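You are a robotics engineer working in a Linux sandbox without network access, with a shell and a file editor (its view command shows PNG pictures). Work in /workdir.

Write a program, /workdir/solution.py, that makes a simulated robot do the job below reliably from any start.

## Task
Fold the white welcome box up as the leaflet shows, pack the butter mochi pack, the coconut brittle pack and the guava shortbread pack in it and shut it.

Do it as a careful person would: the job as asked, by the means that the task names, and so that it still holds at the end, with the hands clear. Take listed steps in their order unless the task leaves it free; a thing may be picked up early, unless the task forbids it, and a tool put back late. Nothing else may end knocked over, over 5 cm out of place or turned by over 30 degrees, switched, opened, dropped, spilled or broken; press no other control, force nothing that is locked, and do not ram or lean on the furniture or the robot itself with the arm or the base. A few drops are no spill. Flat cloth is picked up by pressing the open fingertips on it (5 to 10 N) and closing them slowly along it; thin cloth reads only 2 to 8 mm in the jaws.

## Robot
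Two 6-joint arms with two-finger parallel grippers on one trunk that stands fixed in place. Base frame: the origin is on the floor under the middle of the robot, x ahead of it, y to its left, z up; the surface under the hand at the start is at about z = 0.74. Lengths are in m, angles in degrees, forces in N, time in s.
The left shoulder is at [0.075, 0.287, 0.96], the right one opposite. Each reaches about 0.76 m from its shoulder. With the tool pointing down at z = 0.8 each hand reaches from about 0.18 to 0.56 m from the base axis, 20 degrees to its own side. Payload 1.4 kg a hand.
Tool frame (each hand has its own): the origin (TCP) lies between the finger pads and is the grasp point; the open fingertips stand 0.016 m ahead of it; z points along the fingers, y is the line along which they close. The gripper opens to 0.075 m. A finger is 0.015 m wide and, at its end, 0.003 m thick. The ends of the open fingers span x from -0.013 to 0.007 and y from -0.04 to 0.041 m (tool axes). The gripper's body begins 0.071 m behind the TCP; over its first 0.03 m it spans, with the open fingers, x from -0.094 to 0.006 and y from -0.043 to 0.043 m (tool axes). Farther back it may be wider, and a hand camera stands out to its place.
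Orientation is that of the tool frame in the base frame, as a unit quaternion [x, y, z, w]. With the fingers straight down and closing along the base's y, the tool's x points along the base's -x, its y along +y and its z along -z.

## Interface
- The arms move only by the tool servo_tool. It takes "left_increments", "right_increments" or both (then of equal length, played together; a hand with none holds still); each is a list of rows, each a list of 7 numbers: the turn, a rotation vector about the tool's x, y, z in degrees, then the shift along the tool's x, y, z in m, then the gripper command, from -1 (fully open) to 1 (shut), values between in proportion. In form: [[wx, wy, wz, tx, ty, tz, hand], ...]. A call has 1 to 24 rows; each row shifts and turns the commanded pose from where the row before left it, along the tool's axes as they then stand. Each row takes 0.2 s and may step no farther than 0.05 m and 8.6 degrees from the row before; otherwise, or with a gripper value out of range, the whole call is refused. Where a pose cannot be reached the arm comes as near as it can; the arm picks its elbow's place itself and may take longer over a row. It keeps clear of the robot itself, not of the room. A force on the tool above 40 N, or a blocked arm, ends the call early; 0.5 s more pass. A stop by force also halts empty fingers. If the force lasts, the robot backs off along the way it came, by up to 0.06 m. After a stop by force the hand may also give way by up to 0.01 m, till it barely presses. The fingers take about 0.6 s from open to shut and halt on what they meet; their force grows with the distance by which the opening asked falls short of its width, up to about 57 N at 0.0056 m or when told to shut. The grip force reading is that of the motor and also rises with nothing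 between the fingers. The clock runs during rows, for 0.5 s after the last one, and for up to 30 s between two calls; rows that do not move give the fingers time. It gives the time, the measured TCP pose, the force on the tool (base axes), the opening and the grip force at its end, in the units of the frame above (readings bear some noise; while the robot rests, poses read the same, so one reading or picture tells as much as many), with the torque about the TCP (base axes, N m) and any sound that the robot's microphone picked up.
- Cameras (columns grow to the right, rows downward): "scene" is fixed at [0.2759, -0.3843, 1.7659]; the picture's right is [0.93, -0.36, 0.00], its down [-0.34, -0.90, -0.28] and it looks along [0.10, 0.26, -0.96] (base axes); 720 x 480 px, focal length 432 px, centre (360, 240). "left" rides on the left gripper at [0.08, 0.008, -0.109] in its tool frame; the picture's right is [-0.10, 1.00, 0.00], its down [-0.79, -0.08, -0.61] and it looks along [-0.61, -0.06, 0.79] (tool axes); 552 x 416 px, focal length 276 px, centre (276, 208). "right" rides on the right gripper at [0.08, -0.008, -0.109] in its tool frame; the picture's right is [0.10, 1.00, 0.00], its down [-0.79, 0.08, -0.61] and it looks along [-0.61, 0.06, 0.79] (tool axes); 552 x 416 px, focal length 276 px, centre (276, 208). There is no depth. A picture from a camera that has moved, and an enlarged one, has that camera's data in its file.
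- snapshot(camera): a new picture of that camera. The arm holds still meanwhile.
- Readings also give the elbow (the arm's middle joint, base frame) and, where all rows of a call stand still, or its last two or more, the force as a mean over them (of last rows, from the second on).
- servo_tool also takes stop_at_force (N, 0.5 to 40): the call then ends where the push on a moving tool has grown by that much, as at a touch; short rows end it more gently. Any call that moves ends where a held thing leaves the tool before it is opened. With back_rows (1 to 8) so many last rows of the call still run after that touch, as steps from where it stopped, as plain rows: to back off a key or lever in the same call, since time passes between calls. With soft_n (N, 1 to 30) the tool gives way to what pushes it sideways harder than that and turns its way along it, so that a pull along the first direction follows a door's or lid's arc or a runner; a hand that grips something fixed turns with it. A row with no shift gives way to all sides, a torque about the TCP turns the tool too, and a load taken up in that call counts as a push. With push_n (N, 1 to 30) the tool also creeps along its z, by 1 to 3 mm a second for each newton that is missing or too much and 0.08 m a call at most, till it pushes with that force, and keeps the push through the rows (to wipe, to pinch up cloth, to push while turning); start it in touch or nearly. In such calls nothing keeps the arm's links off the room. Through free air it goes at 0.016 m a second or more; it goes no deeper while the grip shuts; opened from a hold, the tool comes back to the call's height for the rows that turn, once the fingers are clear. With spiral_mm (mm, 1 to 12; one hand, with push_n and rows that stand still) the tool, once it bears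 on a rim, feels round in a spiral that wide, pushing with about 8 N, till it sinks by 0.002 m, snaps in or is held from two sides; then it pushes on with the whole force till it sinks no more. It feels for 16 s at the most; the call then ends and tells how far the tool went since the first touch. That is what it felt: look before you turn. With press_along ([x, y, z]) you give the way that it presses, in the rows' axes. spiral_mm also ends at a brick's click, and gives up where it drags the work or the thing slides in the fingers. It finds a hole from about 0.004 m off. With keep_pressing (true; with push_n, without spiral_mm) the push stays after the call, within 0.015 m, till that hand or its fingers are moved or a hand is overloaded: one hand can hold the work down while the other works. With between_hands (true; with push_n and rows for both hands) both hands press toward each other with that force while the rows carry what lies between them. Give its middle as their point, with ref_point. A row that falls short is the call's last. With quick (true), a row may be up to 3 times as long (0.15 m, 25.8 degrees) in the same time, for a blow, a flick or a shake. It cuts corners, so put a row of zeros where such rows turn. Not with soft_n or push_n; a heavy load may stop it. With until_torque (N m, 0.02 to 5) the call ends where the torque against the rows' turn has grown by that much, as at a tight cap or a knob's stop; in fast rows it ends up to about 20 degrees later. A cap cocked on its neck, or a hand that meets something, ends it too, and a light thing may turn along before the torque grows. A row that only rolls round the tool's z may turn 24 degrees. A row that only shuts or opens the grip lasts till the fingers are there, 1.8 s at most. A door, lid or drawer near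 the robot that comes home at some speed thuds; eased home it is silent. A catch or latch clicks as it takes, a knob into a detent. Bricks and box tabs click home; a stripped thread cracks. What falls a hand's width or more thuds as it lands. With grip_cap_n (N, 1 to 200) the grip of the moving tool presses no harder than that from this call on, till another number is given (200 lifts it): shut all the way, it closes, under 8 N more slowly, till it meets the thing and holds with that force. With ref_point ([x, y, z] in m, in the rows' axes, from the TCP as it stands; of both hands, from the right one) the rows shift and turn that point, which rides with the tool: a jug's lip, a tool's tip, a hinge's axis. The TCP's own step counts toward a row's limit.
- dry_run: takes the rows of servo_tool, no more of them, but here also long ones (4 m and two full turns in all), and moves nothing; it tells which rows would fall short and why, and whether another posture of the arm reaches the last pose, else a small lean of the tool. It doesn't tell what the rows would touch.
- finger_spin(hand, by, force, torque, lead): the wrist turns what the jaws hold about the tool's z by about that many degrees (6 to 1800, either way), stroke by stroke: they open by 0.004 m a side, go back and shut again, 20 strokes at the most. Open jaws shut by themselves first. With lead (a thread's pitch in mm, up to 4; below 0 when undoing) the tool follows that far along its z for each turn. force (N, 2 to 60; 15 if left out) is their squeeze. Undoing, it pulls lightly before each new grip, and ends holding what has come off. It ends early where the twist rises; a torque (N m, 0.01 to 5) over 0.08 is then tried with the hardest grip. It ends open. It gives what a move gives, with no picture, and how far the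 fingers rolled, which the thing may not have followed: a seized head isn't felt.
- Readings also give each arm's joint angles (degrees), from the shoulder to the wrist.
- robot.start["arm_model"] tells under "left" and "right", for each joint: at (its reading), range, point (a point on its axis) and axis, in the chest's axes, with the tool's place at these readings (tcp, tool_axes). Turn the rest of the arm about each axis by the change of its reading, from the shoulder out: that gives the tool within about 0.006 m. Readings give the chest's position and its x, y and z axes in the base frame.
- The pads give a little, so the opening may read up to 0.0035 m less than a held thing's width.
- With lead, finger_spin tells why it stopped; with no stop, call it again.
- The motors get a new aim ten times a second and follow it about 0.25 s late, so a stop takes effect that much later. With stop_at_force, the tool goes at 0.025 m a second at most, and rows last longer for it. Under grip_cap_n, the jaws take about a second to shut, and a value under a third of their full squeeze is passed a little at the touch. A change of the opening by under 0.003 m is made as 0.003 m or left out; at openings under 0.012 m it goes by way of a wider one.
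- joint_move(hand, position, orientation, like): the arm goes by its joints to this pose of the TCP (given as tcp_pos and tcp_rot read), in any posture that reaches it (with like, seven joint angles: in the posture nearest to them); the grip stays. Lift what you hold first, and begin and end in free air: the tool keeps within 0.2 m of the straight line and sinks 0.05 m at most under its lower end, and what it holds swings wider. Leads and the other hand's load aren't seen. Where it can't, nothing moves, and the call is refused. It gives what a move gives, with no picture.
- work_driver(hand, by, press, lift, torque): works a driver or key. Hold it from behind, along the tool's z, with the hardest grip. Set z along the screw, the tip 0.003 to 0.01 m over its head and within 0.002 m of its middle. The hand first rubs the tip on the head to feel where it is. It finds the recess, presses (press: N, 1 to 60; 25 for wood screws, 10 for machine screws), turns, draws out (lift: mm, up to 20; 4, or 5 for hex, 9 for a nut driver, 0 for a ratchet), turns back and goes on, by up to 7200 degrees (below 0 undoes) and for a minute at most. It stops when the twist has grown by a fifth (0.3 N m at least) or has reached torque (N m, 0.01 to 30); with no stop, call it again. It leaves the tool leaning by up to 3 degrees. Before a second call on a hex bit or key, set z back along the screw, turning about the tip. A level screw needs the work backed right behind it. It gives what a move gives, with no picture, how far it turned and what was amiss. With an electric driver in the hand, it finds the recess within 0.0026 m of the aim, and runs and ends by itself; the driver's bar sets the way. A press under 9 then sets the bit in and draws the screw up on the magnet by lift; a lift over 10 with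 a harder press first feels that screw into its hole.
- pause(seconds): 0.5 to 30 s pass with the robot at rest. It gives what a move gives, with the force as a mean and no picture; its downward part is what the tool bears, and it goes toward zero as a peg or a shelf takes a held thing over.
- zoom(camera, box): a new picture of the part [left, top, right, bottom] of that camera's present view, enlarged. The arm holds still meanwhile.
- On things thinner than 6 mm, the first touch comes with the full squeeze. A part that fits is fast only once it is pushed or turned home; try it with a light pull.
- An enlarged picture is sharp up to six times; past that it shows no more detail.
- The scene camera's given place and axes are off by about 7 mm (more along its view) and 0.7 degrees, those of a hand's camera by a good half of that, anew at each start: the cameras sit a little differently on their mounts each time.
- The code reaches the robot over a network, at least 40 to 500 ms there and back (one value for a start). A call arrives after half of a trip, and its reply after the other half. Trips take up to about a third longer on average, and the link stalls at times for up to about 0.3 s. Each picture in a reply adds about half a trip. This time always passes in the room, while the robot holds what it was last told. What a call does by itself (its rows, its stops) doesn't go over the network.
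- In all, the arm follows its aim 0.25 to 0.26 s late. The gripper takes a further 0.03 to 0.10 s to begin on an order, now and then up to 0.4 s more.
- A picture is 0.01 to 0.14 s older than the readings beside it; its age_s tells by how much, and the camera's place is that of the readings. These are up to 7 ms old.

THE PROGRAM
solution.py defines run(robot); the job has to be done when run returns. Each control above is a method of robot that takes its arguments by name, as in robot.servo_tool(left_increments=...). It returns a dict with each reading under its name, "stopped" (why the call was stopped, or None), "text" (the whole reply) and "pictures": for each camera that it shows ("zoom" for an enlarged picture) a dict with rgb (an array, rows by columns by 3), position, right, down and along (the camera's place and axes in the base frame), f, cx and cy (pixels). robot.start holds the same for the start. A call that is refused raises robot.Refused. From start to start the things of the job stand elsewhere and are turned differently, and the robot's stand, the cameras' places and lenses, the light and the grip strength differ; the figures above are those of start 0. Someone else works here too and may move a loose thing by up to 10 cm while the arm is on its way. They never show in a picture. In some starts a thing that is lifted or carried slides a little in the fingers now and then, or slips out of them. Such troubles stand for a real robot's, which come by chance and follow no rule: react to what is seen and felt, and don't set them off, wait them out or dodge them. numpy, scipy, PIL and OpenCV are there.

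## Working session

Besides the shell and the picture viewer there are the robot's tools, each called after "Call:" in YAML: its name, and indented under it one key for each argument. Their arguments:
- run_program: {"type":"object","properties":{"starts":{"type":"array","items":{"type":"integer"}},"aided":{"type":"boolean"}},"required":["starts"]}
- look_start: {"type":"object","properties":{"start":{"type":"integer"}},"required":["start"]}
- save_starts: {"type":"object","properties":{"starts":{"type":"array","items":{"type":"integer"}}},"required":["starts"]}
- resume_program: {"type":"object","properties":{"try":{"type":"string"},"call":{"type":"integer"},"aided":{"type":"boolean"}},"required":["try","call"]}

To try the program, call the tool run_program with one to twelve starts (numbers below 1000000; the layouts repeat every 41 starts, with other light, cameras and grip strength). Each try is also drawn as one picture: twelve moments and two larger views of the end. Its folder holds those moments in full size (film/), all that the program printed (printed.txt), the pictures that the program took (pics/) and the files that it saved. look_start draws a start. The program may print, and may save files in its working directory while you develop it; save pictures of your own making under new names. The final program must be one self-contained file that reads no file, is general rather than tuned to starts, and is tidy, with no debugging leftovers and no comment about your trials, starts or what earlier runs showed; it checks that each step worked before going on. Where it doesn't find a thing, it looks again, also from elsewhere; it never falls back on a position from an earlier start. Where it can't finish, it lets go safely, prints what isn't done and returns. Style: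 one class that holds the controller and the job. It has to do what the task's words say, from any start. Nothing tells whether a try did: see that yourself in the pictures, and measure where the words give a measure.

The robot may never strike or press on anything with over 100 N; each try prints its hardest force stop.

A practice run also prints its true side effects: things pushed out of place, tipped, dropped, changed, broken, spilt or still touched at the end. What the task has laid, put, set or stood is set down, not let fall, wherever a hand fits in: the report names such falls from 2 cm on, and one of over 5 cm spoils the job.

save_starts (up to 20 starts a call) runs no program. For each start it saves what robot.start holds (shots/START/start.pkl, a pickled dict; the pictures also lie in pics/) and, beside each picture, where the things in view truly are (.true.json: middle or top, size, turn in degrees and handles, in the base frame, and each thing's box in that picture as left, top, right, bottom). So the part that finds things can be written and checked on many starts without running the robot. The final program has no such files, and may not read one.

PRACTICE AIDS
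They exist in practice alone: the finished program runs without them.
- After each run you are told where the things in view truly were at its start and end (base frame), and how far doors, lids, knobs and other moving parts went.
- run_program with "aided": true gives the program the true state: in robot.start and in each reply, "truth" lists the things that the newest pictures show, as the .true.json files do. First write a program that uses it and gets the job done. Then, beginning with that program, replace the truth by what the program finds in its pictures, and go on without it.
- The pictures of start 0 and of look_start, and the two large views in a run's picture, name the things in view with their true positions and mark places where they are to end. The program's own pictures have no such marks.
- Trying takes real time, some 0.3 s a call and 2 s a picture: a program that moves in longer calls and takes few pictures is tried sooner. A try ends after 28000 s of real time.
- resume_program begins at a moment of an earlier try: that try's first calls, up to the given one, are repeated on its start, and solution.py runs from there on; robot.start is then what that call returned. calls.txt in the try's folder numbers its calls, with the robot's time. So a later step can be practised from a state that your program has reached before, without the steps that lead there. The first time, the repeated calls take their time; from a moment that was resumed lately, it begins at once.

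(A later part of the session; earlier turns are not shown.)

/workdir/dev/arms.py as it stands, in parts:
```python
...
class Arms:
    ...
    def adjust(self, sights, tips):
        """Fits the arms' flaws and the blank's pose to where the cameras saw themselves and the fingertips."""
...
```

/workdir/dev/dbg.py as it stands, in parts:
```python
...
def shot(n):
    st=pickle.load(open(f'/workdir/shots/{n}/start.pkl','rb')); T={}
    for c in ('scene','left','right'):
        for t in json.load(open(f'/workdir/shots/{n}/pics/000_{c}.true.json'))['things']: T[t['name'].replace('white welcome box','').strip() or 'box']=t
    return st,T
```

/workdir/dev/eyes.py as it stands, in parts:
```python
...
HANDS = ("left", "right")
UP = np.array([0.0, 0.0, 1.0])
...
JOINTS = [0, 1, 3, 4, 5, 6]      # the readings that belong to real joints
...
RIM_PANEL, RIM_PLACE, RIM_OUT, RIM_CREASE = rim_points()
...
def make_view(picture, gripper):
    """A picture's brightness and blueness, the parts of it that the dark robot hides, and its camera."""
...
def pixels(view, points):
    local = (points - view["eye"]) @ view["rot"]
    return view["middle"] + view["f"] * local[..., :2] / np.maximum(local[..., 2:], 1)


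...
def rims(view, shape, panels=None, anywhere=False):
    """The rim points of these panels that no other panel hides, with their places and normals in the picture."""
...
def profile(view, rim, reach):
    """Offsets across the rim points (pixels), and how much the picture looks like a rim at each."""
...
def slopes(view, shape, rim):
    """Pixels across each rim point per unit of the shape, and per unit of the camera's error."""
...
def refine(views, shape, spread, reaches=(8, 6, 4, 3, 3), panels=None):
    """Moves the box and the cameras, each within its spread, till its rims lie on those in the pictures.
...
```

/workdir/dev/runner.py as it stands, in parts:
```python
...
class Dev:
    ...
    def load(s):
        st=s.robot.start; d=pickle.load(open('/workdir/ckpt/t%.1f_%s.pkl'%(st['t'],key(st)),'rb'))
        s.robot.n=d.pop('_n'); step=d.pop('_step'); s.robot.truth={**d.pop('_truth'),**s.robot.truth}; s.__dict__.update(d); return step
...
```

```bash
cd /workdir; sed -n 325,472p dev/job.py
```

```text
        """Takes the load off a pressing hand where it stands, then raises it."""
        p, rot = self.pose(hand)
        top, _ = self.within_reach(hand, p + UP * by * MM, rot, self.joints(hand))
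        self.move({hand: [(p + UP * 2 * MM, rot), (p + UP * 8 * MM, rot), (top, rot)]}, count=2)

    def pinch(self, name, over, dwell, offset=0.0):
        """Pins a panel's parent with one finger and works the panel up with the other.

        A low panel is rocked up by its free edge; one that stands is folded over and held there."""
        hand = "right"
        _, point, outward, depth = CREASES[name]
        angle = self.angle[name]
        flat, low = angle < 8, angle < 36
        valley, inward = self.at(*point, CARD), -self.along(*outward)
        axis = np.cross(UP, inward)
        inset = min(75 - depth * max(cos(angle), 0) - 8, depth + 8)
        tips = [(0.66 * depth * cos(a) + inset, 0.66 * depth * sin(a) - CARD) for a in np.linspace(22, over, 9)]
        steepest = 32 if inward[0] > 0.7 else 44
        path = [(np.clip(np.degrees(np.arctan2(z, x)), 0, steepest), x) for x, z in tips]
        path = [(lean, x / cos(lean)) for lean, x in path]
        lean_to = 20 if low else max(lean for lean, _ in path)

        def pose(lean, width, pivot, upright):
            rot = turn(axis, lean) @ upright
            middle = pivot - turn(axis, lean) @ inward * width / 2 * MM
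            corner = 0.007 if upright[2, 0] < -0.1 else -0.008 if upright[2, 0] > 0.1 else 0.0
            return middle - rot @ [corner, 0, TIP], rot

        pivot = valley + inward * inset * MM
        choices = []
        for pitch in (0, 8, -8) if flat else (0, 12, -12, 24, -24):
            for side in (1, -1):
                upright = turn(inward, pitch) @ frame(-UP, side * axis)
                point = pivot + side * axis * offset * MM
                poses = [pose(-8 if flat else 0, 75, point + UP * 15 * MM, upright), pose(lean_to, depth, point, upright)]
                choices.append((min(self.room(hand, poses), 4) - abs(pitch) / 20 + 0.01 * self.room(hand, poses[:1]), len(choices), point, upright))
        score, _, pivot, upright = max(choices)
        level = 0.0
        if flat:
            heights = []
            for lean in (-8, 5):
                p, rot = pose(lean, 75, pivot, upright)
                above = UP * (4 - min(0, 75 * sin(lean) + CARD)) * MM
                if heights:
                    self.move({hand: [(self.command[hand][0] + UP * 8 * MM, rot), (p + above, rot)]})
                else:
                    self.travel(hand, p + above, rot, 75)
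                heights.append(self.touch(hand) - p[2])
            level = np.clip(-8 + np.degrees((heights[0] - heights[1]) / (75 * MM)), -8, 4)
            pivot = pivot + UP * heights[1]
            self.note(name, "level at %.1f, height %.1f, score %.1f" % (level, heights[1] / MM, score))
        else:
            p, rot = pose(level, 75, pivot, upright)
            self.travel(hand, p + UP * 5 * MM, rot, 75)
            pivot = pivot + UP * (self.touch(hand) - p[2])
        load, sink = 26 if low else 23, 0.0

        def press(lean, width, short=0.0, **options):
            """Leans the tool about its pinned finger, with the jaws told to close a little past this width."""
            nonlocal sink
            p, rot = pose(lean, width, pivot - UP * sink, upright)
            push = load * (0.2 * inward * (lean > level + 1) - UP)
            self.move({hand: [(*self.bearing(hand, p, rot, push, pivot), width - short)]}, **options)
            sink = np.clip(sink + 0.1 * MM * (load - self.force(hand)[2]), -3 * MM, 5 * MM)
            self.trace(name, lean)

        def rock(start, leans, edge):
            """Takes the free edge, so high over the fingertip, and rocks it up; gives how high it got, 0 if it slipped."""
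            press(start, 75, grip_cap_n=200)
            press(start, 75)
            for _ in range(6):
                before = self.width(hand)
                press(start, before - 1, 9, count=2, grip_cap_n=14)
                if before - self.width(hand) < 1:
                    break
            pinned = self.width(hand) - np.sqrt(depth ** 2 - edge ** 2)
            for lean in leans:
                rise = np.clip(edge + pinned * sin(lean), 0, 0.95 * depth)
                width = pinned * cos(lean) + np.sqrt(depth ** 2 - rise ** 2)
                press(start + lean, width, 6, sweep=4.5)
                if self.width(hand) < width - 4 and edge < 6:
                    lean = None
                    break
            else:
                self.wait(3)
            width = self.width(hand)
            self.move({hand: [(*self.command[hand], width + 4)]}, grip_cap_n=200)
            press(start + (lean or 0), 75, step=0.003)
            return 0 if lean is None else lean + np.degrees(np.arcsin(rise / depth))

        if low:
            edge = depth * sin(angle)
            for attempt in range(8 if flat else 0):
                start = level + (0, 0, -0.8, 0.4)[attempt % 4]
                if attempt % 2 == 0:
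                    rock(start, (3, 6.5), 0)
                elif rock(start, (3.5, 7, 11, 16, 21), 1):
                    edge = depth * sin(20)
                    break
            if edge > 5:
                rock(max(level, -2), (7, 13, 19), edge)
        else:
            press(level, 75)
            for step in path:
                press(*step, count=2, grip_cap_n=30)
            self.wait(dwell)
            self.trace(name, 99)
            for step in path[-2:2:-1] + [(path[3][0], 70)]:
                press(*step, grip_cap_n=200)
        self.lift(hand)
        self.trace(name, None)

    def wait(self, seconds):
        if seconds:
            self.reading = self.robot.pause(seconds=seconds)

    def crease(self, name, place, over, dwell, rest):
        """Folds a panel that lies on the table up and bends it over, so that it stays standing."""
        for _ in range(7):
            self.carry(place, 180, 14)
            self.pinch(name, over, dwell)
            self.look()
            if self.angle[name] > rest:
                return
        raise RuntimeError("the %s would not fold up" % name)

    def panel(self, name, **angles):
        """A panel's crease point and its unit vectors: to the free edge, along the crease, out of its inner face."""
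        _, point, outward, _ = CREASES[name]
        rot, shift = placed(name, {**self.angle, **angles})
        out, normal = self.axes() @ rot @ [*outward, 0], self.axes() @ rot @ UP
        return self.at(*(rot @ [*point, CARD / 2] + shift)), out, np.cross(out, normal), normal

    def apart(self, hand, poses, least):
        """An orientation, leaning away from the other hand, with which all of poses(orientation) are in reach."""
        side = 1 if hand == "right" else -1
        away = unit((poses(np.eye(3))[0][0] - self.shoulder(hand)) * [1, 1, 0])
        for more in range(0, 44, 4):
            rot = frame(self.along(0, side) * -np.tan(np.radians(least)) + away * np.tan(np.radians(more)) - UP,
                        self.along(1, 0))
            way = poses(rot)
            if self.room(hand, [(way[0][0] + UP * 45 * MM, way[0][1])] + way) > 8:
                break
        return rot

    def hold(self, hand, x, y, load=20):
        """Pins the base to the table with the shut fingers."""
        tip = self.at(x, y, CARD)
```

```bash
cd /workdir; grep -n "def " dev/job_v1.py | sed -n 30,80p; sed -n '/def pinch/,/def apart/p' dev/job_v1.py; cat dev/dbg.py dev/mont.py; ls start0/pics shots/0 runs | head -120 | tr '\n' ' '
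```

```text
256:    def along(self, x, y, z=0.0):
259:    def slide(self, centre, yaw):
284:    def carry(self, centre, yaw):
293:            def poses(side):
306:    def lift(self, hand, by=60):
312:    def pinch(self, name, valley, inward, depth, lean_to, offset=0.0):
322:        def pose(lean, width, pivot, upright):
358:        def press(lean, **options):
388:    def panel_angle(self, name):
393:    def crease(self, name, lean_to=44, offset=0.0):
406:    def panel(self, name, **angles):
413:    def apart(self, hand, poses, least):
425:    def hold(self, hand, x, y, load=20):
433:    def follow(self, hand, way, name=None, limit=0.012, **options):
442:    def fold_ear(self, name, hand, over=160):
448:        def pose(angle, rot, clear=0.0):
471:    def against(self, name, angle, offset, radius, rot, clear=0.0):
480:    def bend_over(self, name, hand, over, push, towards, offset=50):
487:        def pose(angle, rot, clear=0.0):
503:    def push_in(self, name, hand, offset=0.0):
505:        def pose(angle, rot, clear=0.0):
515:    def withdraw(self, hand):
522:    def take_wall(self, y=0.0):
531:    def front_pose(self, u, z, lean, width, pitch):
537:    def front_way(self, rows):
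546:    def inner_wall(self):
562:    def roll_front(self):
570:    def click_home(self):
581:    def seat(self):
594:    def flap(self):
599:    def wings(self):
603:    def square_sides(self):
611:    def ears(self):
621:    def note(self, *words):
624:    def trace(self, name, lean, hand="right"):
627:    def lay_square(self):
632:    def near_side(self):
636:    def far_side(self):
640:    def steps(self):
    def pinch(self, name, valley, inward, depth, lean_to, offset=0.0):
        """Takes a panel between its free edge and its crease and rocks it up; True once it is bent right over."""
        hand = "right"
        angle = self.panel_angle(name)
        flat = angle < 6
        axis = np.cross(UP, inward)
        reach = depth * max(cos(angle), 0)
        inset = 2 if flat else 7
        opening = min(75, max(30, inset + reach + 9))

        def pose(lean, width, pivot, upright):
            rot = turn(axis, lean) @ upright
            middle = pivot - turn(axis, lean) @ inward * width / 2 * MM
            corner = 0.007 if upright[2, 0] < -0.1 else -0.008 if upright[2, 0] > 0.1 else 0.0
            return middle - rot @ [corner, 0, TIP], rot

        pivot = valley + inward * inset * MM
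        choices = []
        for pitch in (0, 8, -8) if flat else (0, 12, -12, 24, -24):
            for side in (1, -1):
                upright = turn(inward, pitch) @ frame(-UP, side * axis)
                point = pivot + side * axis * offset * MM
                poses = [pose(-11 if flat else 0, opening, point, upright), pose(lean_to, reach, point, upright)]
                choices.append((min(self.room(hand, poses), 4) - abs(pitch) / 20 + 0.01 * self.room(hand, poses[:1]), len(choices), point, upright))
        _, _, pivot, upright = max(choices)
        start = 0.0
        if flat:
            heights = []
            for lean in (-11, 5):
                p, rot = pose(lean, opening, pivot, upright)
                above = UP * (4 - min(0, opening * sin(lean) + 3)) * MM
                if heights:
                    self.move({hand: [(self.command[hand][0] + UP * 8 * MM, rot), (p + above, rot)]})
                else:
                    self.travel(hand, p + above, rot, opening)
                heights.append(self.touch(hand) - p[2])
            start = np.clip(-11 + np.degrees((heights[0] - heights[1]) / (opening * MM)), -11, 4)
            pivot = pivot + UP * heights[1]
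            self.note(name, "level at %.1f, height %.1f" % (start, heights[1] / MM))
        else:
            p, rot = pose(start, opening, pivot, upright)
            self.travel(hand, p + UP * 5 * MM, rot, opening)
            pivot = pivot + UP * (self.touch(hand) - p[2])
        load = 28 if flat else 22
        sink = 0.0

        def press(lean, **options):
            nonlocal sink
            p, rot = pose(lean, self.width(hand) - 0.5, pivot - UP * sink, upright)
            push = load * (0.2 * inward * (lean > start + 1) - UP)
            self.move({hand: [self.bearing(hand, p, rot, push, pivot)]}, sweep=4.5, **options)
            sink = np.clip(sink + 0.1 * MM * (load - self.force(hand)[2]), -3 * MM, 5 * MM)
            self.trace(name, lean)

        press(start)
        self.opening[hand] = 0
        for _ in range(7):
            before = self.width(hand)
            press(start, count=3, grip_cap_n=14 if flat else 24)
            if before - self.width(hand) < 1:
                break
        for lean in np.linspace(start, lean_to, int((lean_to - start) / 6) + 2)[1:]:
            press(lean)
            if self.width(hand) < 1:
                break
        gripped = 1 < self.width(hand) < 14
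        if gripped:
            press(lean, count=3, grip_cap_n=35)
        for wider in (15, 35, 55) if gripped else (self.width(hand) + 8, self.width(hand) + 18):
            p, rot = pose(lean, min(wider, 75), pivot - UP * sink, upright)
            self.move({hand: [(*self.bearing(hand, p, rot, -load * UP, pivot), wider)]}, count=2, grip_cap_n=200)
            self.trace(name, lean)
        self.lift(hand)
        self.trace(name, None)
        return gripped

    def panel_angle(self, name):
        if name == "wall top":
            return self.angle["wall top"] + self.angle["inner wall"]
        return self.angle[name]

    def crease(self, name, lean_to=44, offset=0.0):
        """Folds a panel that lies on the table up and bends it over, so that it stays standing."""
        _, point, outward, depth = CREASES[name]
        if name == "wall top":
            depth += CREASES["inner wall"][3]
        for _ in range(8):
            first = self.panel_angle(name) < 6
            bent = self.pinch(name, self.at(*point, 3), -self.along(*outward), depth, 34 if first else lean_to, offset)
            self.look()
            if bent and self.panel_angle(name) > 62:
                return
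        raise RuntimeError("the %s would not fold up" % name)

    def panel(self, name, **angles):
        """A panel's crease point and its unit vectors: to the free edge, along the crease, out of its inner face."""
        _, point, outward, _ = CREASES[name]
        rot, shift = placed(name, {**self.angle, **angles})
        out, normal = self.axes() @ rot @ [*outward, 0], self.axes() @ rot @ UP
        return self.at(*(rot @ [*point, CARD / 2] + shift)), out, np.cross(out, normal), normal

    def apart(self, hand, poses, least):
from eyes import *
import pickle,json,time
np.set_printoptions(precision=1,suppress=True,linewidth=200)
def show(view,shape,text=''):
    im=np.clip(view['rgb']-6,0,255)[...,::-1].astype('u1').copy(); rim=rims(view,shape)
    for p,s in zip(rim['at'],squash(profile(view,rim,1.5)[1].max(1))): cv2.circle(im,tuple((p*8).astype(int).tolist()),7,(0,150,0) if s>0.5 else (0,0,255),-1,cv2.LINE_AA,3)
    cv2.putText(im,text,(4,im.shape[0]-8),0,0.55,(0,255,255),1); return im
def sheet(ims,cols,out='/workdir/pics/t.png',W=None):
    W=W or 1500//cols; H=W*3//4; o=[]
    for k,i in enumerate(ims):
        s=min(W/i.shape[1],H/i.shape[0]); i=cv2.resize(i,None,fx=s,fy=s,interpolation=cv2.INTER_AREA if s<1 else cv2.INTER_CUBIC)
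        c=np.zeros((H,W,3),np.uint8); c[:i.shape[0],:i.shape[1]]=i[:H,:W]; o.append(c)
    while len(o)%cols: o.append(np.zeros_like(o[0]))
    cv2.imwrite(out,np.vstack([np.hstack(o[i:i+cols]) for i in range(0,len(o),cols)]))
def shot(n):
    st=pickle.load(open(f'/workdir/shots/{n}/start.pkl','rb')); T={}
    for c in ('scene','left','right'):
        for t in json.load(open(f'/workdir/shots/{n}/pics/000_{c}.true.json'))['things']: T[t['name'].replace('white welcome box','').strip() or 'box']=t
    return st,T
import sys, cv2, numpy as np
out=sys.argv[1]; cols=int(sys.argv[2]); fs=sys.argv[3:]
ims=[cv2.imread(f) for f in fs]
W=min(720,1500//cols); H=W*2//3
o=[]
for f,i in zip(fs,ims):
    s=min(W/i.shape[1],H/i.shape[0]); i=cv2.resize(i,None,fx=s,fy=s,interpolation=cv2.INTER_AREA)
    c=np.zeros((H,W,3),np.uint8); c[:i.shape[0],:i.shape[1]]=i[:H,:W]; cv2.putText(c,f.split('/')[-1][:-4],(4,16),0,0.5,(0,255,255),1); o.append(c)
while len(o)%cols: o.append(np.zeros_like(o[0]))
cv2.imwrite(out,np.vstack([np.hstack(o[i:i+cols]) for i in range(0,len(o),cols)]))
runs: 002_start2 003_start2 004_start2 005_start2 006_start5 007_start5 008_start5 009_start5 010_start5 011_start5 012_start5 013_start5 014_start5 015_start5 016_start5 017_start5 018_start5 019_start5 020_start5 021_start5 022_start5 023_start5 024_start5 025_start5 026_start5 027_start5 028_start5 029_start5 030_start5 031_start5 032_start5 033_start5 034_start5 035_start5 036_start5 037_start5 038_start5 039_start5 040_start5 041_start5 042_start5 043_start5 044_start5 045_start5 046_start5 047_start5 048_start5 049_start5 050_start5 051_start5 052_start5 053_start5 054_start5 055_start5 056_start5 057_start5 058_start5 059_start5 060_start5 061_start5 062_start5 063_start5 064_start5 065_start5 066_start5 067_start5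 068_start5 069_start5 070_start5 071_start5 072_start5 073_start5 074_start5 075_start5 076_start2 076_start5 076_start6 077_start5 077_start6  shots/0: pics start.pkl  start0/pics: 000_left.json 000_left.png 000_right.json 000_right.png 000_scene.json 000_scene.png 
```

View /workdir/start0/pics/000_scene.png

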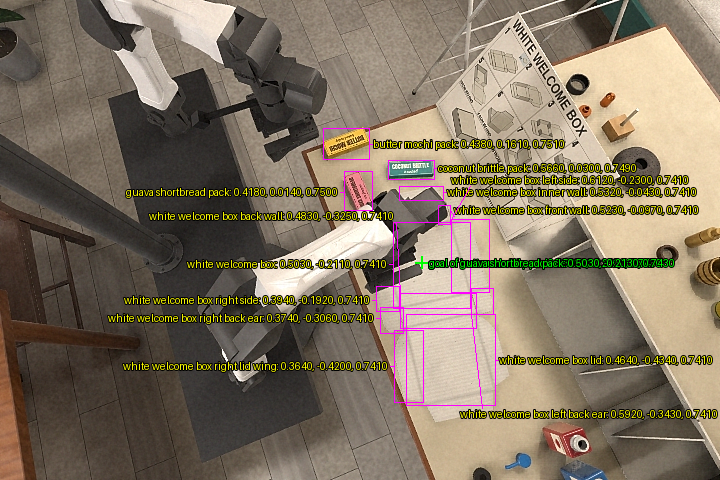

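```bash
cd /workdir; cat dev/t_cal.py; echo ------; cat dev/t_cal2.py; echo ------; cat dev/exp_views.py; ls runs/076_start5 runs/077_start6; cat runs/077_start6/printed.txt
```

```text
import sys; sys.path.insert(0,'/workdir/dev')
from dbg import *
from arms import *
import arms
np.set_printoptions(precision=2)
class R: pass
out={}
for n in (5,6,2):
    D=pickle.load(open(f'/workdir/runs/076_start{n}/views.pkl','rb')); r=R(); r.start=shot(n)[0]; j=Arms(r); T=D['truth']
    d=np.array(T['lid flap']['centre'][:2])-np.array(T['inner wall']['centre'][:2])
    cs=np.mean([T[k]['centre'][:2] for k in ('box','right side','left side','front wall','back wall') if k in T],0)
    true=np.r_[cs/MM,(np.degrees(np.arctan2(d[1],d[0]))-90)%360]; j.shape[:3]=true
    sights=[]; L={h:[] for h in HANDS}; tips={}
    for d in D['data'][2:]:
        h=d['cam']; j.reading=d['reading']; r.snapshot=lambda camera:{'pictures':{camera:d['pic']}}
        v=j.view(h); v['spread']=[8,8,8,3,3,3]
        shape,(seen,),I=refine([v],j.shape,np.full(17,.001),(24,18,14,10,7,5,4,3,3)); g,t=agreement([seen],shape)
        if j.width(h)>70: L[h].append(v['light']); tips[h]={**v,'light':np.percentile(L[h],70,axis=0)}
        if g>0.7*t: sights.append(({k:x for k,x in seen.items() if k not in('rgb','light','blue','blind')},shape,np.linalg.inv(np.linalg.cholesky(np.linalg.inv(I[-6:,-6:])+np.diag([.5]*3+[.1]*3)**2))))
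    j.adjust(sights,tips); j.adjust(sights,tips); print(n,len(sights),j.shape[:3]-true,'rms',np.sqrt((j.fitted.fun[47:]**2).mean()),j.fitted.fun[39:47])
    for h in HANDS: print(j.flaws[h])
    out[n]=(sights,tips,true)
pickle.dump(out,open('/workdir/dev/sights.pkl','wb'))
------
import sys; sys.path.insert(0,'/workdir/dev')
from dbg import *
from arms import *
np.set_printoptions(precision=2)
class R: pass
S=pickle.load(open('/workdir/dev/sights.pkl','rb'))
# lens check: add focal and radial terms to single-view fits
for n in (5,6,2):
    D=pickle.load(open(f'/workdir/runs/076_start{n}/views.pkl','rb')); sights,tips,true=S[n]
    for hand in HANDS:
        H=np.zeros((4,4)); b=np.zeros(4)
        for seen,shape,_ in sights:
            if seen['hand']!=hand: continue
            d=[d for d in D['data'][2:] if np.allclose(np.radians(np.array(d['reading'][hand+'_joint angles'])[JOINTS]),seen['q']) and d['cam']==hand][0]
            v={**make_view(d['pic'],True),**seen}; rim=rims(v,shape); off,lk=profile(v,rim,2.5); k=lk.argmax(1); ok=(lk.max(1)>1.2)&(k>0)&(k<len(off)-1)
            rr=rim['at']-v['middle']; rad=np.sum(rr*rim['normal'],1)
            A=np.c_[slopes(v,shape,rim)[1],rad/100,rad*np.sum(rr**2,1)/276**2/100,np.ones(len(rad)),rim['weight']*0+276/np.linalg.norm(rim['points']-v['eye'],axis=1)][ok]; y=off[k][ok]; w=rim['weight'][ok]
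            M=A.T@(A*w[:,None])+1e-6*np.eye(10); g=A.T@(w*y); Mi=np.linalg.inv(M[:6,:6])
            H+=M[6:,6:]-M[6:,:6]@Mi@M[:6,6:]; b+=g[6:]-M[6:,:6]@Mi@g[:6]
        print(n,hand,'f%, k1%, px bias, mm bias',np.linalg.solve(H,b),np.sqrt(np.diag(np.linalg.inv(H))))
------
from job import *
from runner import *
import pickle
class J(Aided,BoxPacker):
    def note(s,*a): pass
def collect(robot,N=16):
    p=Proxy(robot); j=J(p); j.look(); rng=np.random.default_rng(1); data=[]
    def snap(cam,**k):
        r=p.zoom(camera=cam,**k) if k else p.snapshot(camera=cam)
        data.append(dict(cam=cam,pic=list(r['pictures'].values())[0],reading={k:v for k,v in j.reading.items() if k not in('pictures','text','truth')},keys=list(r.keys())))
    j.park('left'); j.park('right'); snap('scene')
    c=data[0]['pic']; d=j.at(0,60)-c['position']; u=c['cx']+c['f']*(d@c['right'])/(d@c['along']); v=c['cy']+c['f']*(d@c['down'])/(d@c['along'])
    snap('scene',box=[int(u-180),int(v-120),int(u+180),int(v+120)])
    j.look()
    for hand in ('right','left'):
        n=0
        while n<N:
            tip=j.at(rng.uniform(-80,100),rng.uniform(-120,150 if hand=='right' else 0),rng.uniform(40,130))
            rot=turn(j.along(1,0),rng.uniform(-35,25) if hand=='right' else rng.uniform(-10,48))@turn(j.along(0,1),rng.uniform(-15,30))@frame(-UP,j.along(*[(1,0),(1,0),(0,1),(0,-1)][rng.integers(4 if hand=='right' else 2)]))
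            P=tip-rot[:,2]*TIP
            if j.inverse(hand,P,rot)[1]<8 or j.inverse(hand,P+UP*0.03,rot)[1]<4: continue
            j.travel(hand,P,rot,[75,75,0][n%3]); j.wait(0.6); snap(hand); n+=1
        j.park(hand)
    st={k:v for k,v in robot.start.items() if k!='pictures'}
    pickle.dump(dict(data=data,start=st,truth=p.truth),open('views.pkl','wb'))
runs/076_start5:
calls.txt
film
film.png
pics
printed.txt
solution.py
views.pkl

runs/077_start6:
calls.txt
film
film.png
pics
printed.txt
solution.py
   blank [ 418.3 -131.9  162.2] 0.8937905730101653
== find_blank [4] t9 [0.404, -0.141] 162.0  
   right 0.91 0.95 169 [-17.4 -11.9  -0.2]
   right 0.89 0.93 149 [ 1.2 -8.7 -0. ]
   right 0.88 0.93 160 [ 2.  -2.4 -0.1]
   right 0.87 0.91 170 [ 0.6  0.5 -0.1]
   right 0.85 0.92 92 [0.  2.6 0.3]
   left 0.89 0.93 187 [-14.1  -1.4  -3. ]
   left 0.84 0.88 152 [0.8 2.4 0.4]
   left 0.90 0.94 170 [1.  5.  0.3]
   left 0.89 0.95 122 [-2.9  2.3 -0.4]
   left 0.92 0.96 194 [-1.1  0.4 -0.3]
   left 0.84 0.88 168 [0.  0.9 0.3]
   scene [-4.7 -2.4 -0.5 -0.4 -0.2  0.5] (np.float64(92.80000351002275), np.float64(242.06662943390705))
== calibrate [43] t92 [0.404, -0.141] 162.0  
pose err [3.1 0.5 0.6]
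{'left': array([-0.7, -0.3, -0.3, -0.5,  0.1,  2.1, -0. ,  0. ,  0.2,  0.5,  0.7,  0. , -2.6, -1.2, -0.4, -0.2,  0.1,  0.2]), 'right': array([-0. , -1.2, -0.1, -1.2, -0.6, -0.4, -0. ,  0.1,  0.2,  0.3,  0.5, -0. ,  2.3, -0.2,  2.7,  0.3,  0.4, -0. ])}
[-0.7 -0.7  0.5 -0.3  1.2 -0.   0.5 -0.4  0.5 -0.8  0.9  0.7  0.2  0.1  0.6 -1.5 -0.8 -0.4  0.3  0.5 -0.5 -0.2  0.8 -0.7  0.1  0.1  0.4  0.1  0.3  1.1 -0.1 -1.1  0.5  0.9 -0.5 -0.   0.7  1.1 -0.5
 -0.2  0.2 -1.6  0.  -1.   1.5 -0.8 -1.5  1.1  1.3 -0.3  1.1  1.3  1.9 -0.6 -1.1  1.8 -0.3  0.8 -0.4 -0.8  1.5 -0.8 -0.1  0.1  0.1  0.1  0.9 -1.8 -0.2  0.5  0.3 -1.3 -0.5  1.9]
```

```bash
cd /workdir; cat > dev/t_cal3.py <<'EOF'
import sys; sys.path.insert(0,'/workdir/dev')
from dbg import *
from arms import *
np.set_printoptions(precision=2)
S=pickle.load(open('/workdir/dev/sights.pkl','rb'))
for n in (5,6,2):
    D=pickle.load(open(f'/workdir/runs/076_start{n}/views.pkl','rb')); sights,tips,true=S[n]
    for hand in HANDS:
      for mode in ('both','light','blue'):
        K=5; H=np.zeros((K,K)); b=np.zeros(K); res=[]
        for seen,shape,_ in sights:
            if seen['hand']!=hand: continue
            d=[d for d in D['data'][2:] if np.allclose(np.radians(np.array(d['reading'][hand+'_joint angles'])[JOINTS]),seen['q']) and d['cam']==hand][0]
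            v={**make_view(d['pic'],True),**seen}
            if mode=='light': v['blue']=v['blue']*0
            if mode=='blue': v['light']=v['light']*0
            rim=rims(v,shape); off,lk=profile(v,rim,4); k=lk.argmax(1); ok=(lk.max(1)>(1.2 if mode=='both' else .8))&(k>0)&(k<len(off)-1)
            P=rim['points']; n2=rim['normal']
            side=np.sum((pixels(v,P-UP*3)-rim['at'])*n2,1)   # px of side face visible
            # px per mm outward
            gx=np.sum((pixels(v,P+[1,0,0])-rim['at'])*n2,1); gy=np.sum((pixels(v,P+[0,1,0])-rim['at'])*n2,1); g=np.hypot(gx,gy)
            rr=rim['at']-v['middle']; rad=np.sum(rr*n2,1)
            A=np.c_[slopes(v,shape,rim)[1],np.ones(len(P)),g,np.maximum(side,0),rad/100,rad*np.sum(rr**2,1)/276**2/100][ok]; y=off[k][ok]; w=rim['weight'][ok]
            M=A.T@(A*w[:,None])+1e-6*np.eye(6+K); gg=A.T@(w*y); Mi=np.linalg.inv(M[:6,:6])
            H+=M[6:,6:]-M[6:,:6]@Mi@M[:6,6:]; b+=gg[6:]-M[6:,:6]@Mi@gg[:6]
            res.append(np.std(y-A@np.linalg.solve(M,gg)))
        print(n,hand,mode,'px, mm, side, f, k1',np.linalg.solve(H,b),np.sqrt(np.diag(np.linalg.inv(H))),'%.2f'%np.mean(res))
EOF
python dev/t_cal3.py
python - <<'EOF'
import pickle,cv2,numpy as np
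D=pickle.load(open('/workdir/runs/076_start5/views.pkl','rb'))
ims=[np.array(D['data'][k]['pic']['rgb'])[...,::-1] for k in (4,22)]
cv2.imwrite('/workdir/pics/t.png',cv2.resize(np.hstack(ims),None,fx=1.4,fy=1.4,interpolation=cv2.INTER_CUBIC))
EOF
```

```text
5 left both px, mm, side, f, k1 [-0.39  0.54  0.13  0.01 -0.46] [0.07 0.04 0.05 0.12 0.1 ] 0.49
5 left light px, mm, side, f, k1 [-0.16  0.28  0.24 -0.32 -0.7 ] [0.07 0.05 0.05 0.15 0.1 ] 0.67
5 left blue px, mm, side, f, k1 [ 0.02  0.31  0.18 -0.14 -0.42] [0.09 0.06 0.05 0.12 0.1 ] 0.38
5 right both px, mm, side, f, k1 [-0.53  0.65  0.15  0.31 -0.18] [0.12 0.08 0.07 0.2  0.11] 0.34
5 right light px, mm, side, f, k1 [ 0.06  0.05  0.23  0.39 -0.1 ] [0.12 0.09 0.07 0.26 0.14] 0.39
5 right blue px, mm, side, f, k1 [-0.36  0.62  0.13  0.15 -0.13] [0.13 0.09 0.07 0.21 0.11] 0.30
6 left both px, mm, side, f, k1 [-0.26  0.5  -0.01  0.03 -0.25] [0.1  0.06 0.06 0.16 0.14] 0.39
6 left light px, mm, side, f, k1 [ 0.01  0.22  0.09 -0.26 -0.44] [0.1  0.06 0.06 0.17 0.15] 0.55
6 left blue px, mm, side, f, k1 [-0.09  0.47 -0.01  0.06 -0.21] [0.11 0.07 0.06 0.16 0.14] 0.35
6 right both px, mm, side, f, k1 [-0.46  0.57  0.12 -0.01 -0.07] [0.12 0.08 0.08 0.23 0.12] 0.30
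6 right light px, mm, side, f, k1 [-0.07  0.18  0.15  0.39 -0.02] [0.13 0.09 0.08 0.28 0.13] 0.39
6 right blue px, mm, side, f, k1 [-0.19  0.46  0.1   0.01 -0.08] [0.14 0.09 0.08 0.23 0.12] 0.27
2 left both px, mm, side, f, k1 [ 0.    0.33  0.06 -0.4  -0.7 ] [0.12 0.08 0.08 0.19 0.18] 0.53
2 left light px, mm, side, f, k1 [-0.01  0.22  0.2  -0.49 -1.14] [0.12 0.08 0.08 0.23 0.2 ] 0.61
2 left blue px, mm, side, f, k1 [ 0.2   0.42  0.08 -0.11 -0.27] [0.18 0.13 0.1  0.21 0.21] 0.31
2 right both px, mm, side, f, k1 [-0.33  0.45  0.21  0.23 -0.11] [0.15 0.1  0.09 0.23 0.13] 0.36
2 right light px, mm, side, f, k1 [-0.29  0.29  0.3   0.34 -0.09] [0.16 0.11 0.1  0.27 0.14] 0.36
2 right blue px, mm, side, f, k1 [-0.13  0.61  0.13 -0.28 -0.02] [0.22 0.15 0.11 0.25 0.15] 0.29
```

View /workdir/pics/t.png

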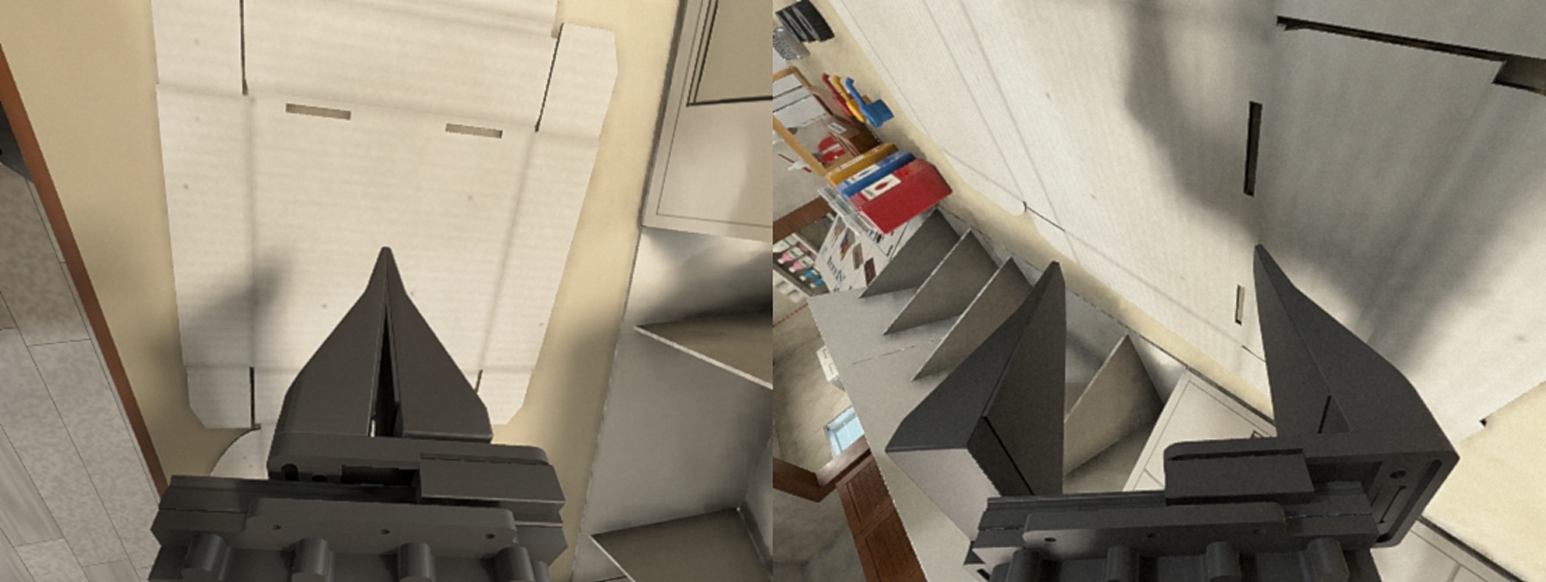

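```bash
cd /workdir; cat > dev/t_cal4.py <<'EOF'
import sys; sys.path.insert(0,'/workdir/dev')
from dbg import *
from arms import *
import arms, eyes
np.set_printoptions(precision=2)
class R: pass
S=pickle.load(open('/workdir/dev/sights.pkl','rb')); P0=eyes.RIM_PLACE.copy()
for n in (5,6,2):
  D=pickle.load(open(f'/workdir/runs/076_start{n}/views.pkl','rb')); sights0,tips,true=S[n]
  V=[]
  for seen,shape,_ in sights0:
    hand=seen['hand']; d=[d for d in D['data'][2:] if d['cam']==hand and np.allclose(np.radians(np.array(d['reading'][hand+'_joint angles'])[JOINTS]),seen['q'])][0]
    V.append(({**make_view(d['pic'],True),**seen},shape))
  for bias,bl in ((0,0),(0.35,0),(0.6,0),(0.45,1)):
    eyes.RIM_PLACE[:]=P0+bias*eyes.RIM_OUT
    r=R(); r.start=shot(n)[0]; j=Arms(r); j.shape[:3]=true; sights=[]
    for v,shape in V:
        if bl: v={**v,'light':v['light']*0.2}
        shape,(seen,),I=refine([v],shape,np.full(17,.001),(4,3,3))
        sights.append((seen,shape,np.linalg.inv(np.linalg.cholesky(np.linalg.inv(I[-6:,-6:])+np.diag([.5]*3+[.1]*3)**2))))
    j.adjust(sights,tips); j.adjust(sights,tips); f=j.fitted.fun[47:].reshape(-1,6)
    print(n,bias,bl,j.shape[:3]-true,'rms',np.sqrt((f**2).mean(0)),'tips',j.fitted.fun[39:47],'L',j.flaws['left'][12:],'R',j.flaws['right'][12:])
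EOF
python dev/t_cal4.py
```

```text
5 0 0 [-4.78 -1.08  0.24] rms [2.06 1.07 1.31 1.76 3.36 1.79] tips [ 2.24  0.61  2.42 -0.56 -0.72  0.82  1.46 -0.39] L [ 2.7   0.29  0.31 -0.71 -0.05  0.04] R [ 0.95  1.58 -2.06  0.21  0.47  0.23]
5 0.35 0 [-4.66 -0.98  0.23] rms [2.31 1.13 1.19 1.66 3.11 1.74] tips [ 2.41  0.66  2.28 -0.53 -0.66  0.84  1.29 -0.36] L [ 2.67  0.29  0.03 -0.72  0.03  0.03] R [ 1.21  1.55 -2.25  0.21  0.43  0.23]
5 0.6 0 [-4.96 -0.07  0.33] rms [2.31 1.18 1.1  1.63 3.09 1.79] tips [ 2.49  0.65  2.06 -0.53 -0.52  0.78  1.22 -0.37] L [ 2.87  0.39 -0.08 -0.68 -0.02  0.05] R [ 1.45  1.59 -2.45  0.22  0.39  0.23]
5 0.45 1 [-4.9  -0.69  0.27] rms [2.09 1.16 0.95 1.46 2.28 1.39] tips [ 2.39  0.58  2.17 -0.59 -0.61  0.84  1.28 -0.36] L [ 2.73  0.3  -0.01 -0.72  0.01  0.04] R [ 1.28  1.6  -2.33  0.22  0.41  0.23]
6 0 0 [2.12 1.64 0.32] rms [0.62 0.84 0.92 1.15 0.56 0.99] tips [-0.19 -1.3   0.77 -0.59  0.07 -0.33 -0.23 -0.46] L [-1.78 -1.91  0.26 -0.56 -0.34 -0.08] R [2.26 0.29 1.96 0.49 0.48 0.08]
6 0.35 0 [2.17 1.99 0.35] rms [0.71 0.84 0.87 1.12 0.58 0.93] tips [-0.11 -1.21  0.64 -0.55  0.33 -0.33 -0.43 -0.44] L [-1.55 -1.92 -0.12 -0.57 -0.34 -0.08] R [2.42 0.23 1.84 0.47 0.47 0.08]
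6 0.6 0 [2.04 2.42 0.43] rms [0.85 0.84 0.83 1.11 0.62 0.96] tips [-0.01 -1.13  0.65 -0.55  0.63 -0.28 -0.59 -0.33] L [-1.28 -1.82 -0.46 -0.52 -0.35 -0.06] R [2.54 0.16 1.82 0.44 0.44 0.09]
6 0.45 1 [2.   2.15 0.38] rms [0.69 0.83 0.84 1.1  0.57 0.88] tips [-0.07 -1.15  0.63 -0.51  0.39 -0.31 -0.49 -0.4 ] L [-1.49 -1.91 -0.21 -0.56 -0.33 -0.08] R [2.52 0.22 1.85 0.46 0.44 0.08]
2 0 0 [ 1.53 -5.13 -0.26] rms [0.76 1.48 1.55 1.58 0.71 1.09] tips [ 1.2   0.75  0.57  1.02 -0.14 -0.3  -0.3   0.34] L [ 0.84 -0.59 -0.3   0.1  -0.13 -0.05] R [ 2.67 -1.94 -4.23  0.01  0.48  0.34]
2 0.35 0 [ 1.56 -0.66  0.17] rms [0.81 1.53 1.62 1.72 0.74 1.11] tips [-0.19  2.87  1.18  3.02  0.07 -0.53 -0.56  0.65] L [ 1.19 -0.2  -0.62  0.31 -0.17 -0.14] R [ 2.43 -1.33 -1.92  0.08  0.53  0.48]
2 0.6 0 [ 1.13 -4.41 -0.21] rms [0.81 1.5  1.5  1.41 0.71 1.09] tips [ 1.44  1.04  0.4   1.24  0.27 -0.32 -0.61  0.39] L [ 1.1  -0.53 -0.97  0.12 -0.08 -0.04] R [ 3.17 -2.06 -4.39 -0.01  0.4   0.34]
2 0.45 1 [ 1.26 -4.55 -0.21] rms [0.69 1.36 1.54 1.49 0.71 0.97] tips [ 1.31  0.79  0.43  1.04  0.14 -0.29 -0.5   0.35] L [ 1.04 -0.65 -0.74  0.07 -0.11 -0.04] R [ 2.91 -1.99 -4.39 -0.    0.44  0.33]
```

```bash
cd /workdir; ls runs/077_start6/pics | tr '\n' ' '; cat runs/077_start6/pics/*zoom*.json | head -50; python dev/mont.py pics/t.png 2 $(ls runs/077_start6/pics/*zoom*.png)
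```

```text
000_left.json 000_left.png 000_right.json 000_right.png 000_scene.json 000_scene.png 004_zoom.json 004_zoom.png 009_right.json 009_right.png 013_right.json 013_right.png 017_right.json 017_right.png 021_right.json 021_right.png 025_right.json 025_right.png 031_left.json 031_left.png 035_left.json 035_left.png 039_left.json 039_left.png 044_left.json 044_left.png 049_left.json 049_left.png 053_left.json 053_left.png 056_zoom.json 056_zoom.png {"position": [-0.2576, -1.3607, 1.8726], "right": [0.9243, -0.3816, 0.0], "down": [-0.2392, -0.5792, -0.7793], "along": [0.2974, 0.7203, -0.6267], "f": 1114.5, "cx": 181.7, "cy": 157.2, "age_s": 0.048}{"position": [-0.2576, -1.3607, 1.8726], "right": [0.9243, -0.3816, 0.0], "down": [-0.2392, -0.5792, -0.7793], "along": [0.2974, 0.7203, -0.6267], "f": 1798.3, "cx": 171.8, "cy": 136.4, "age_s": 0.039}
```

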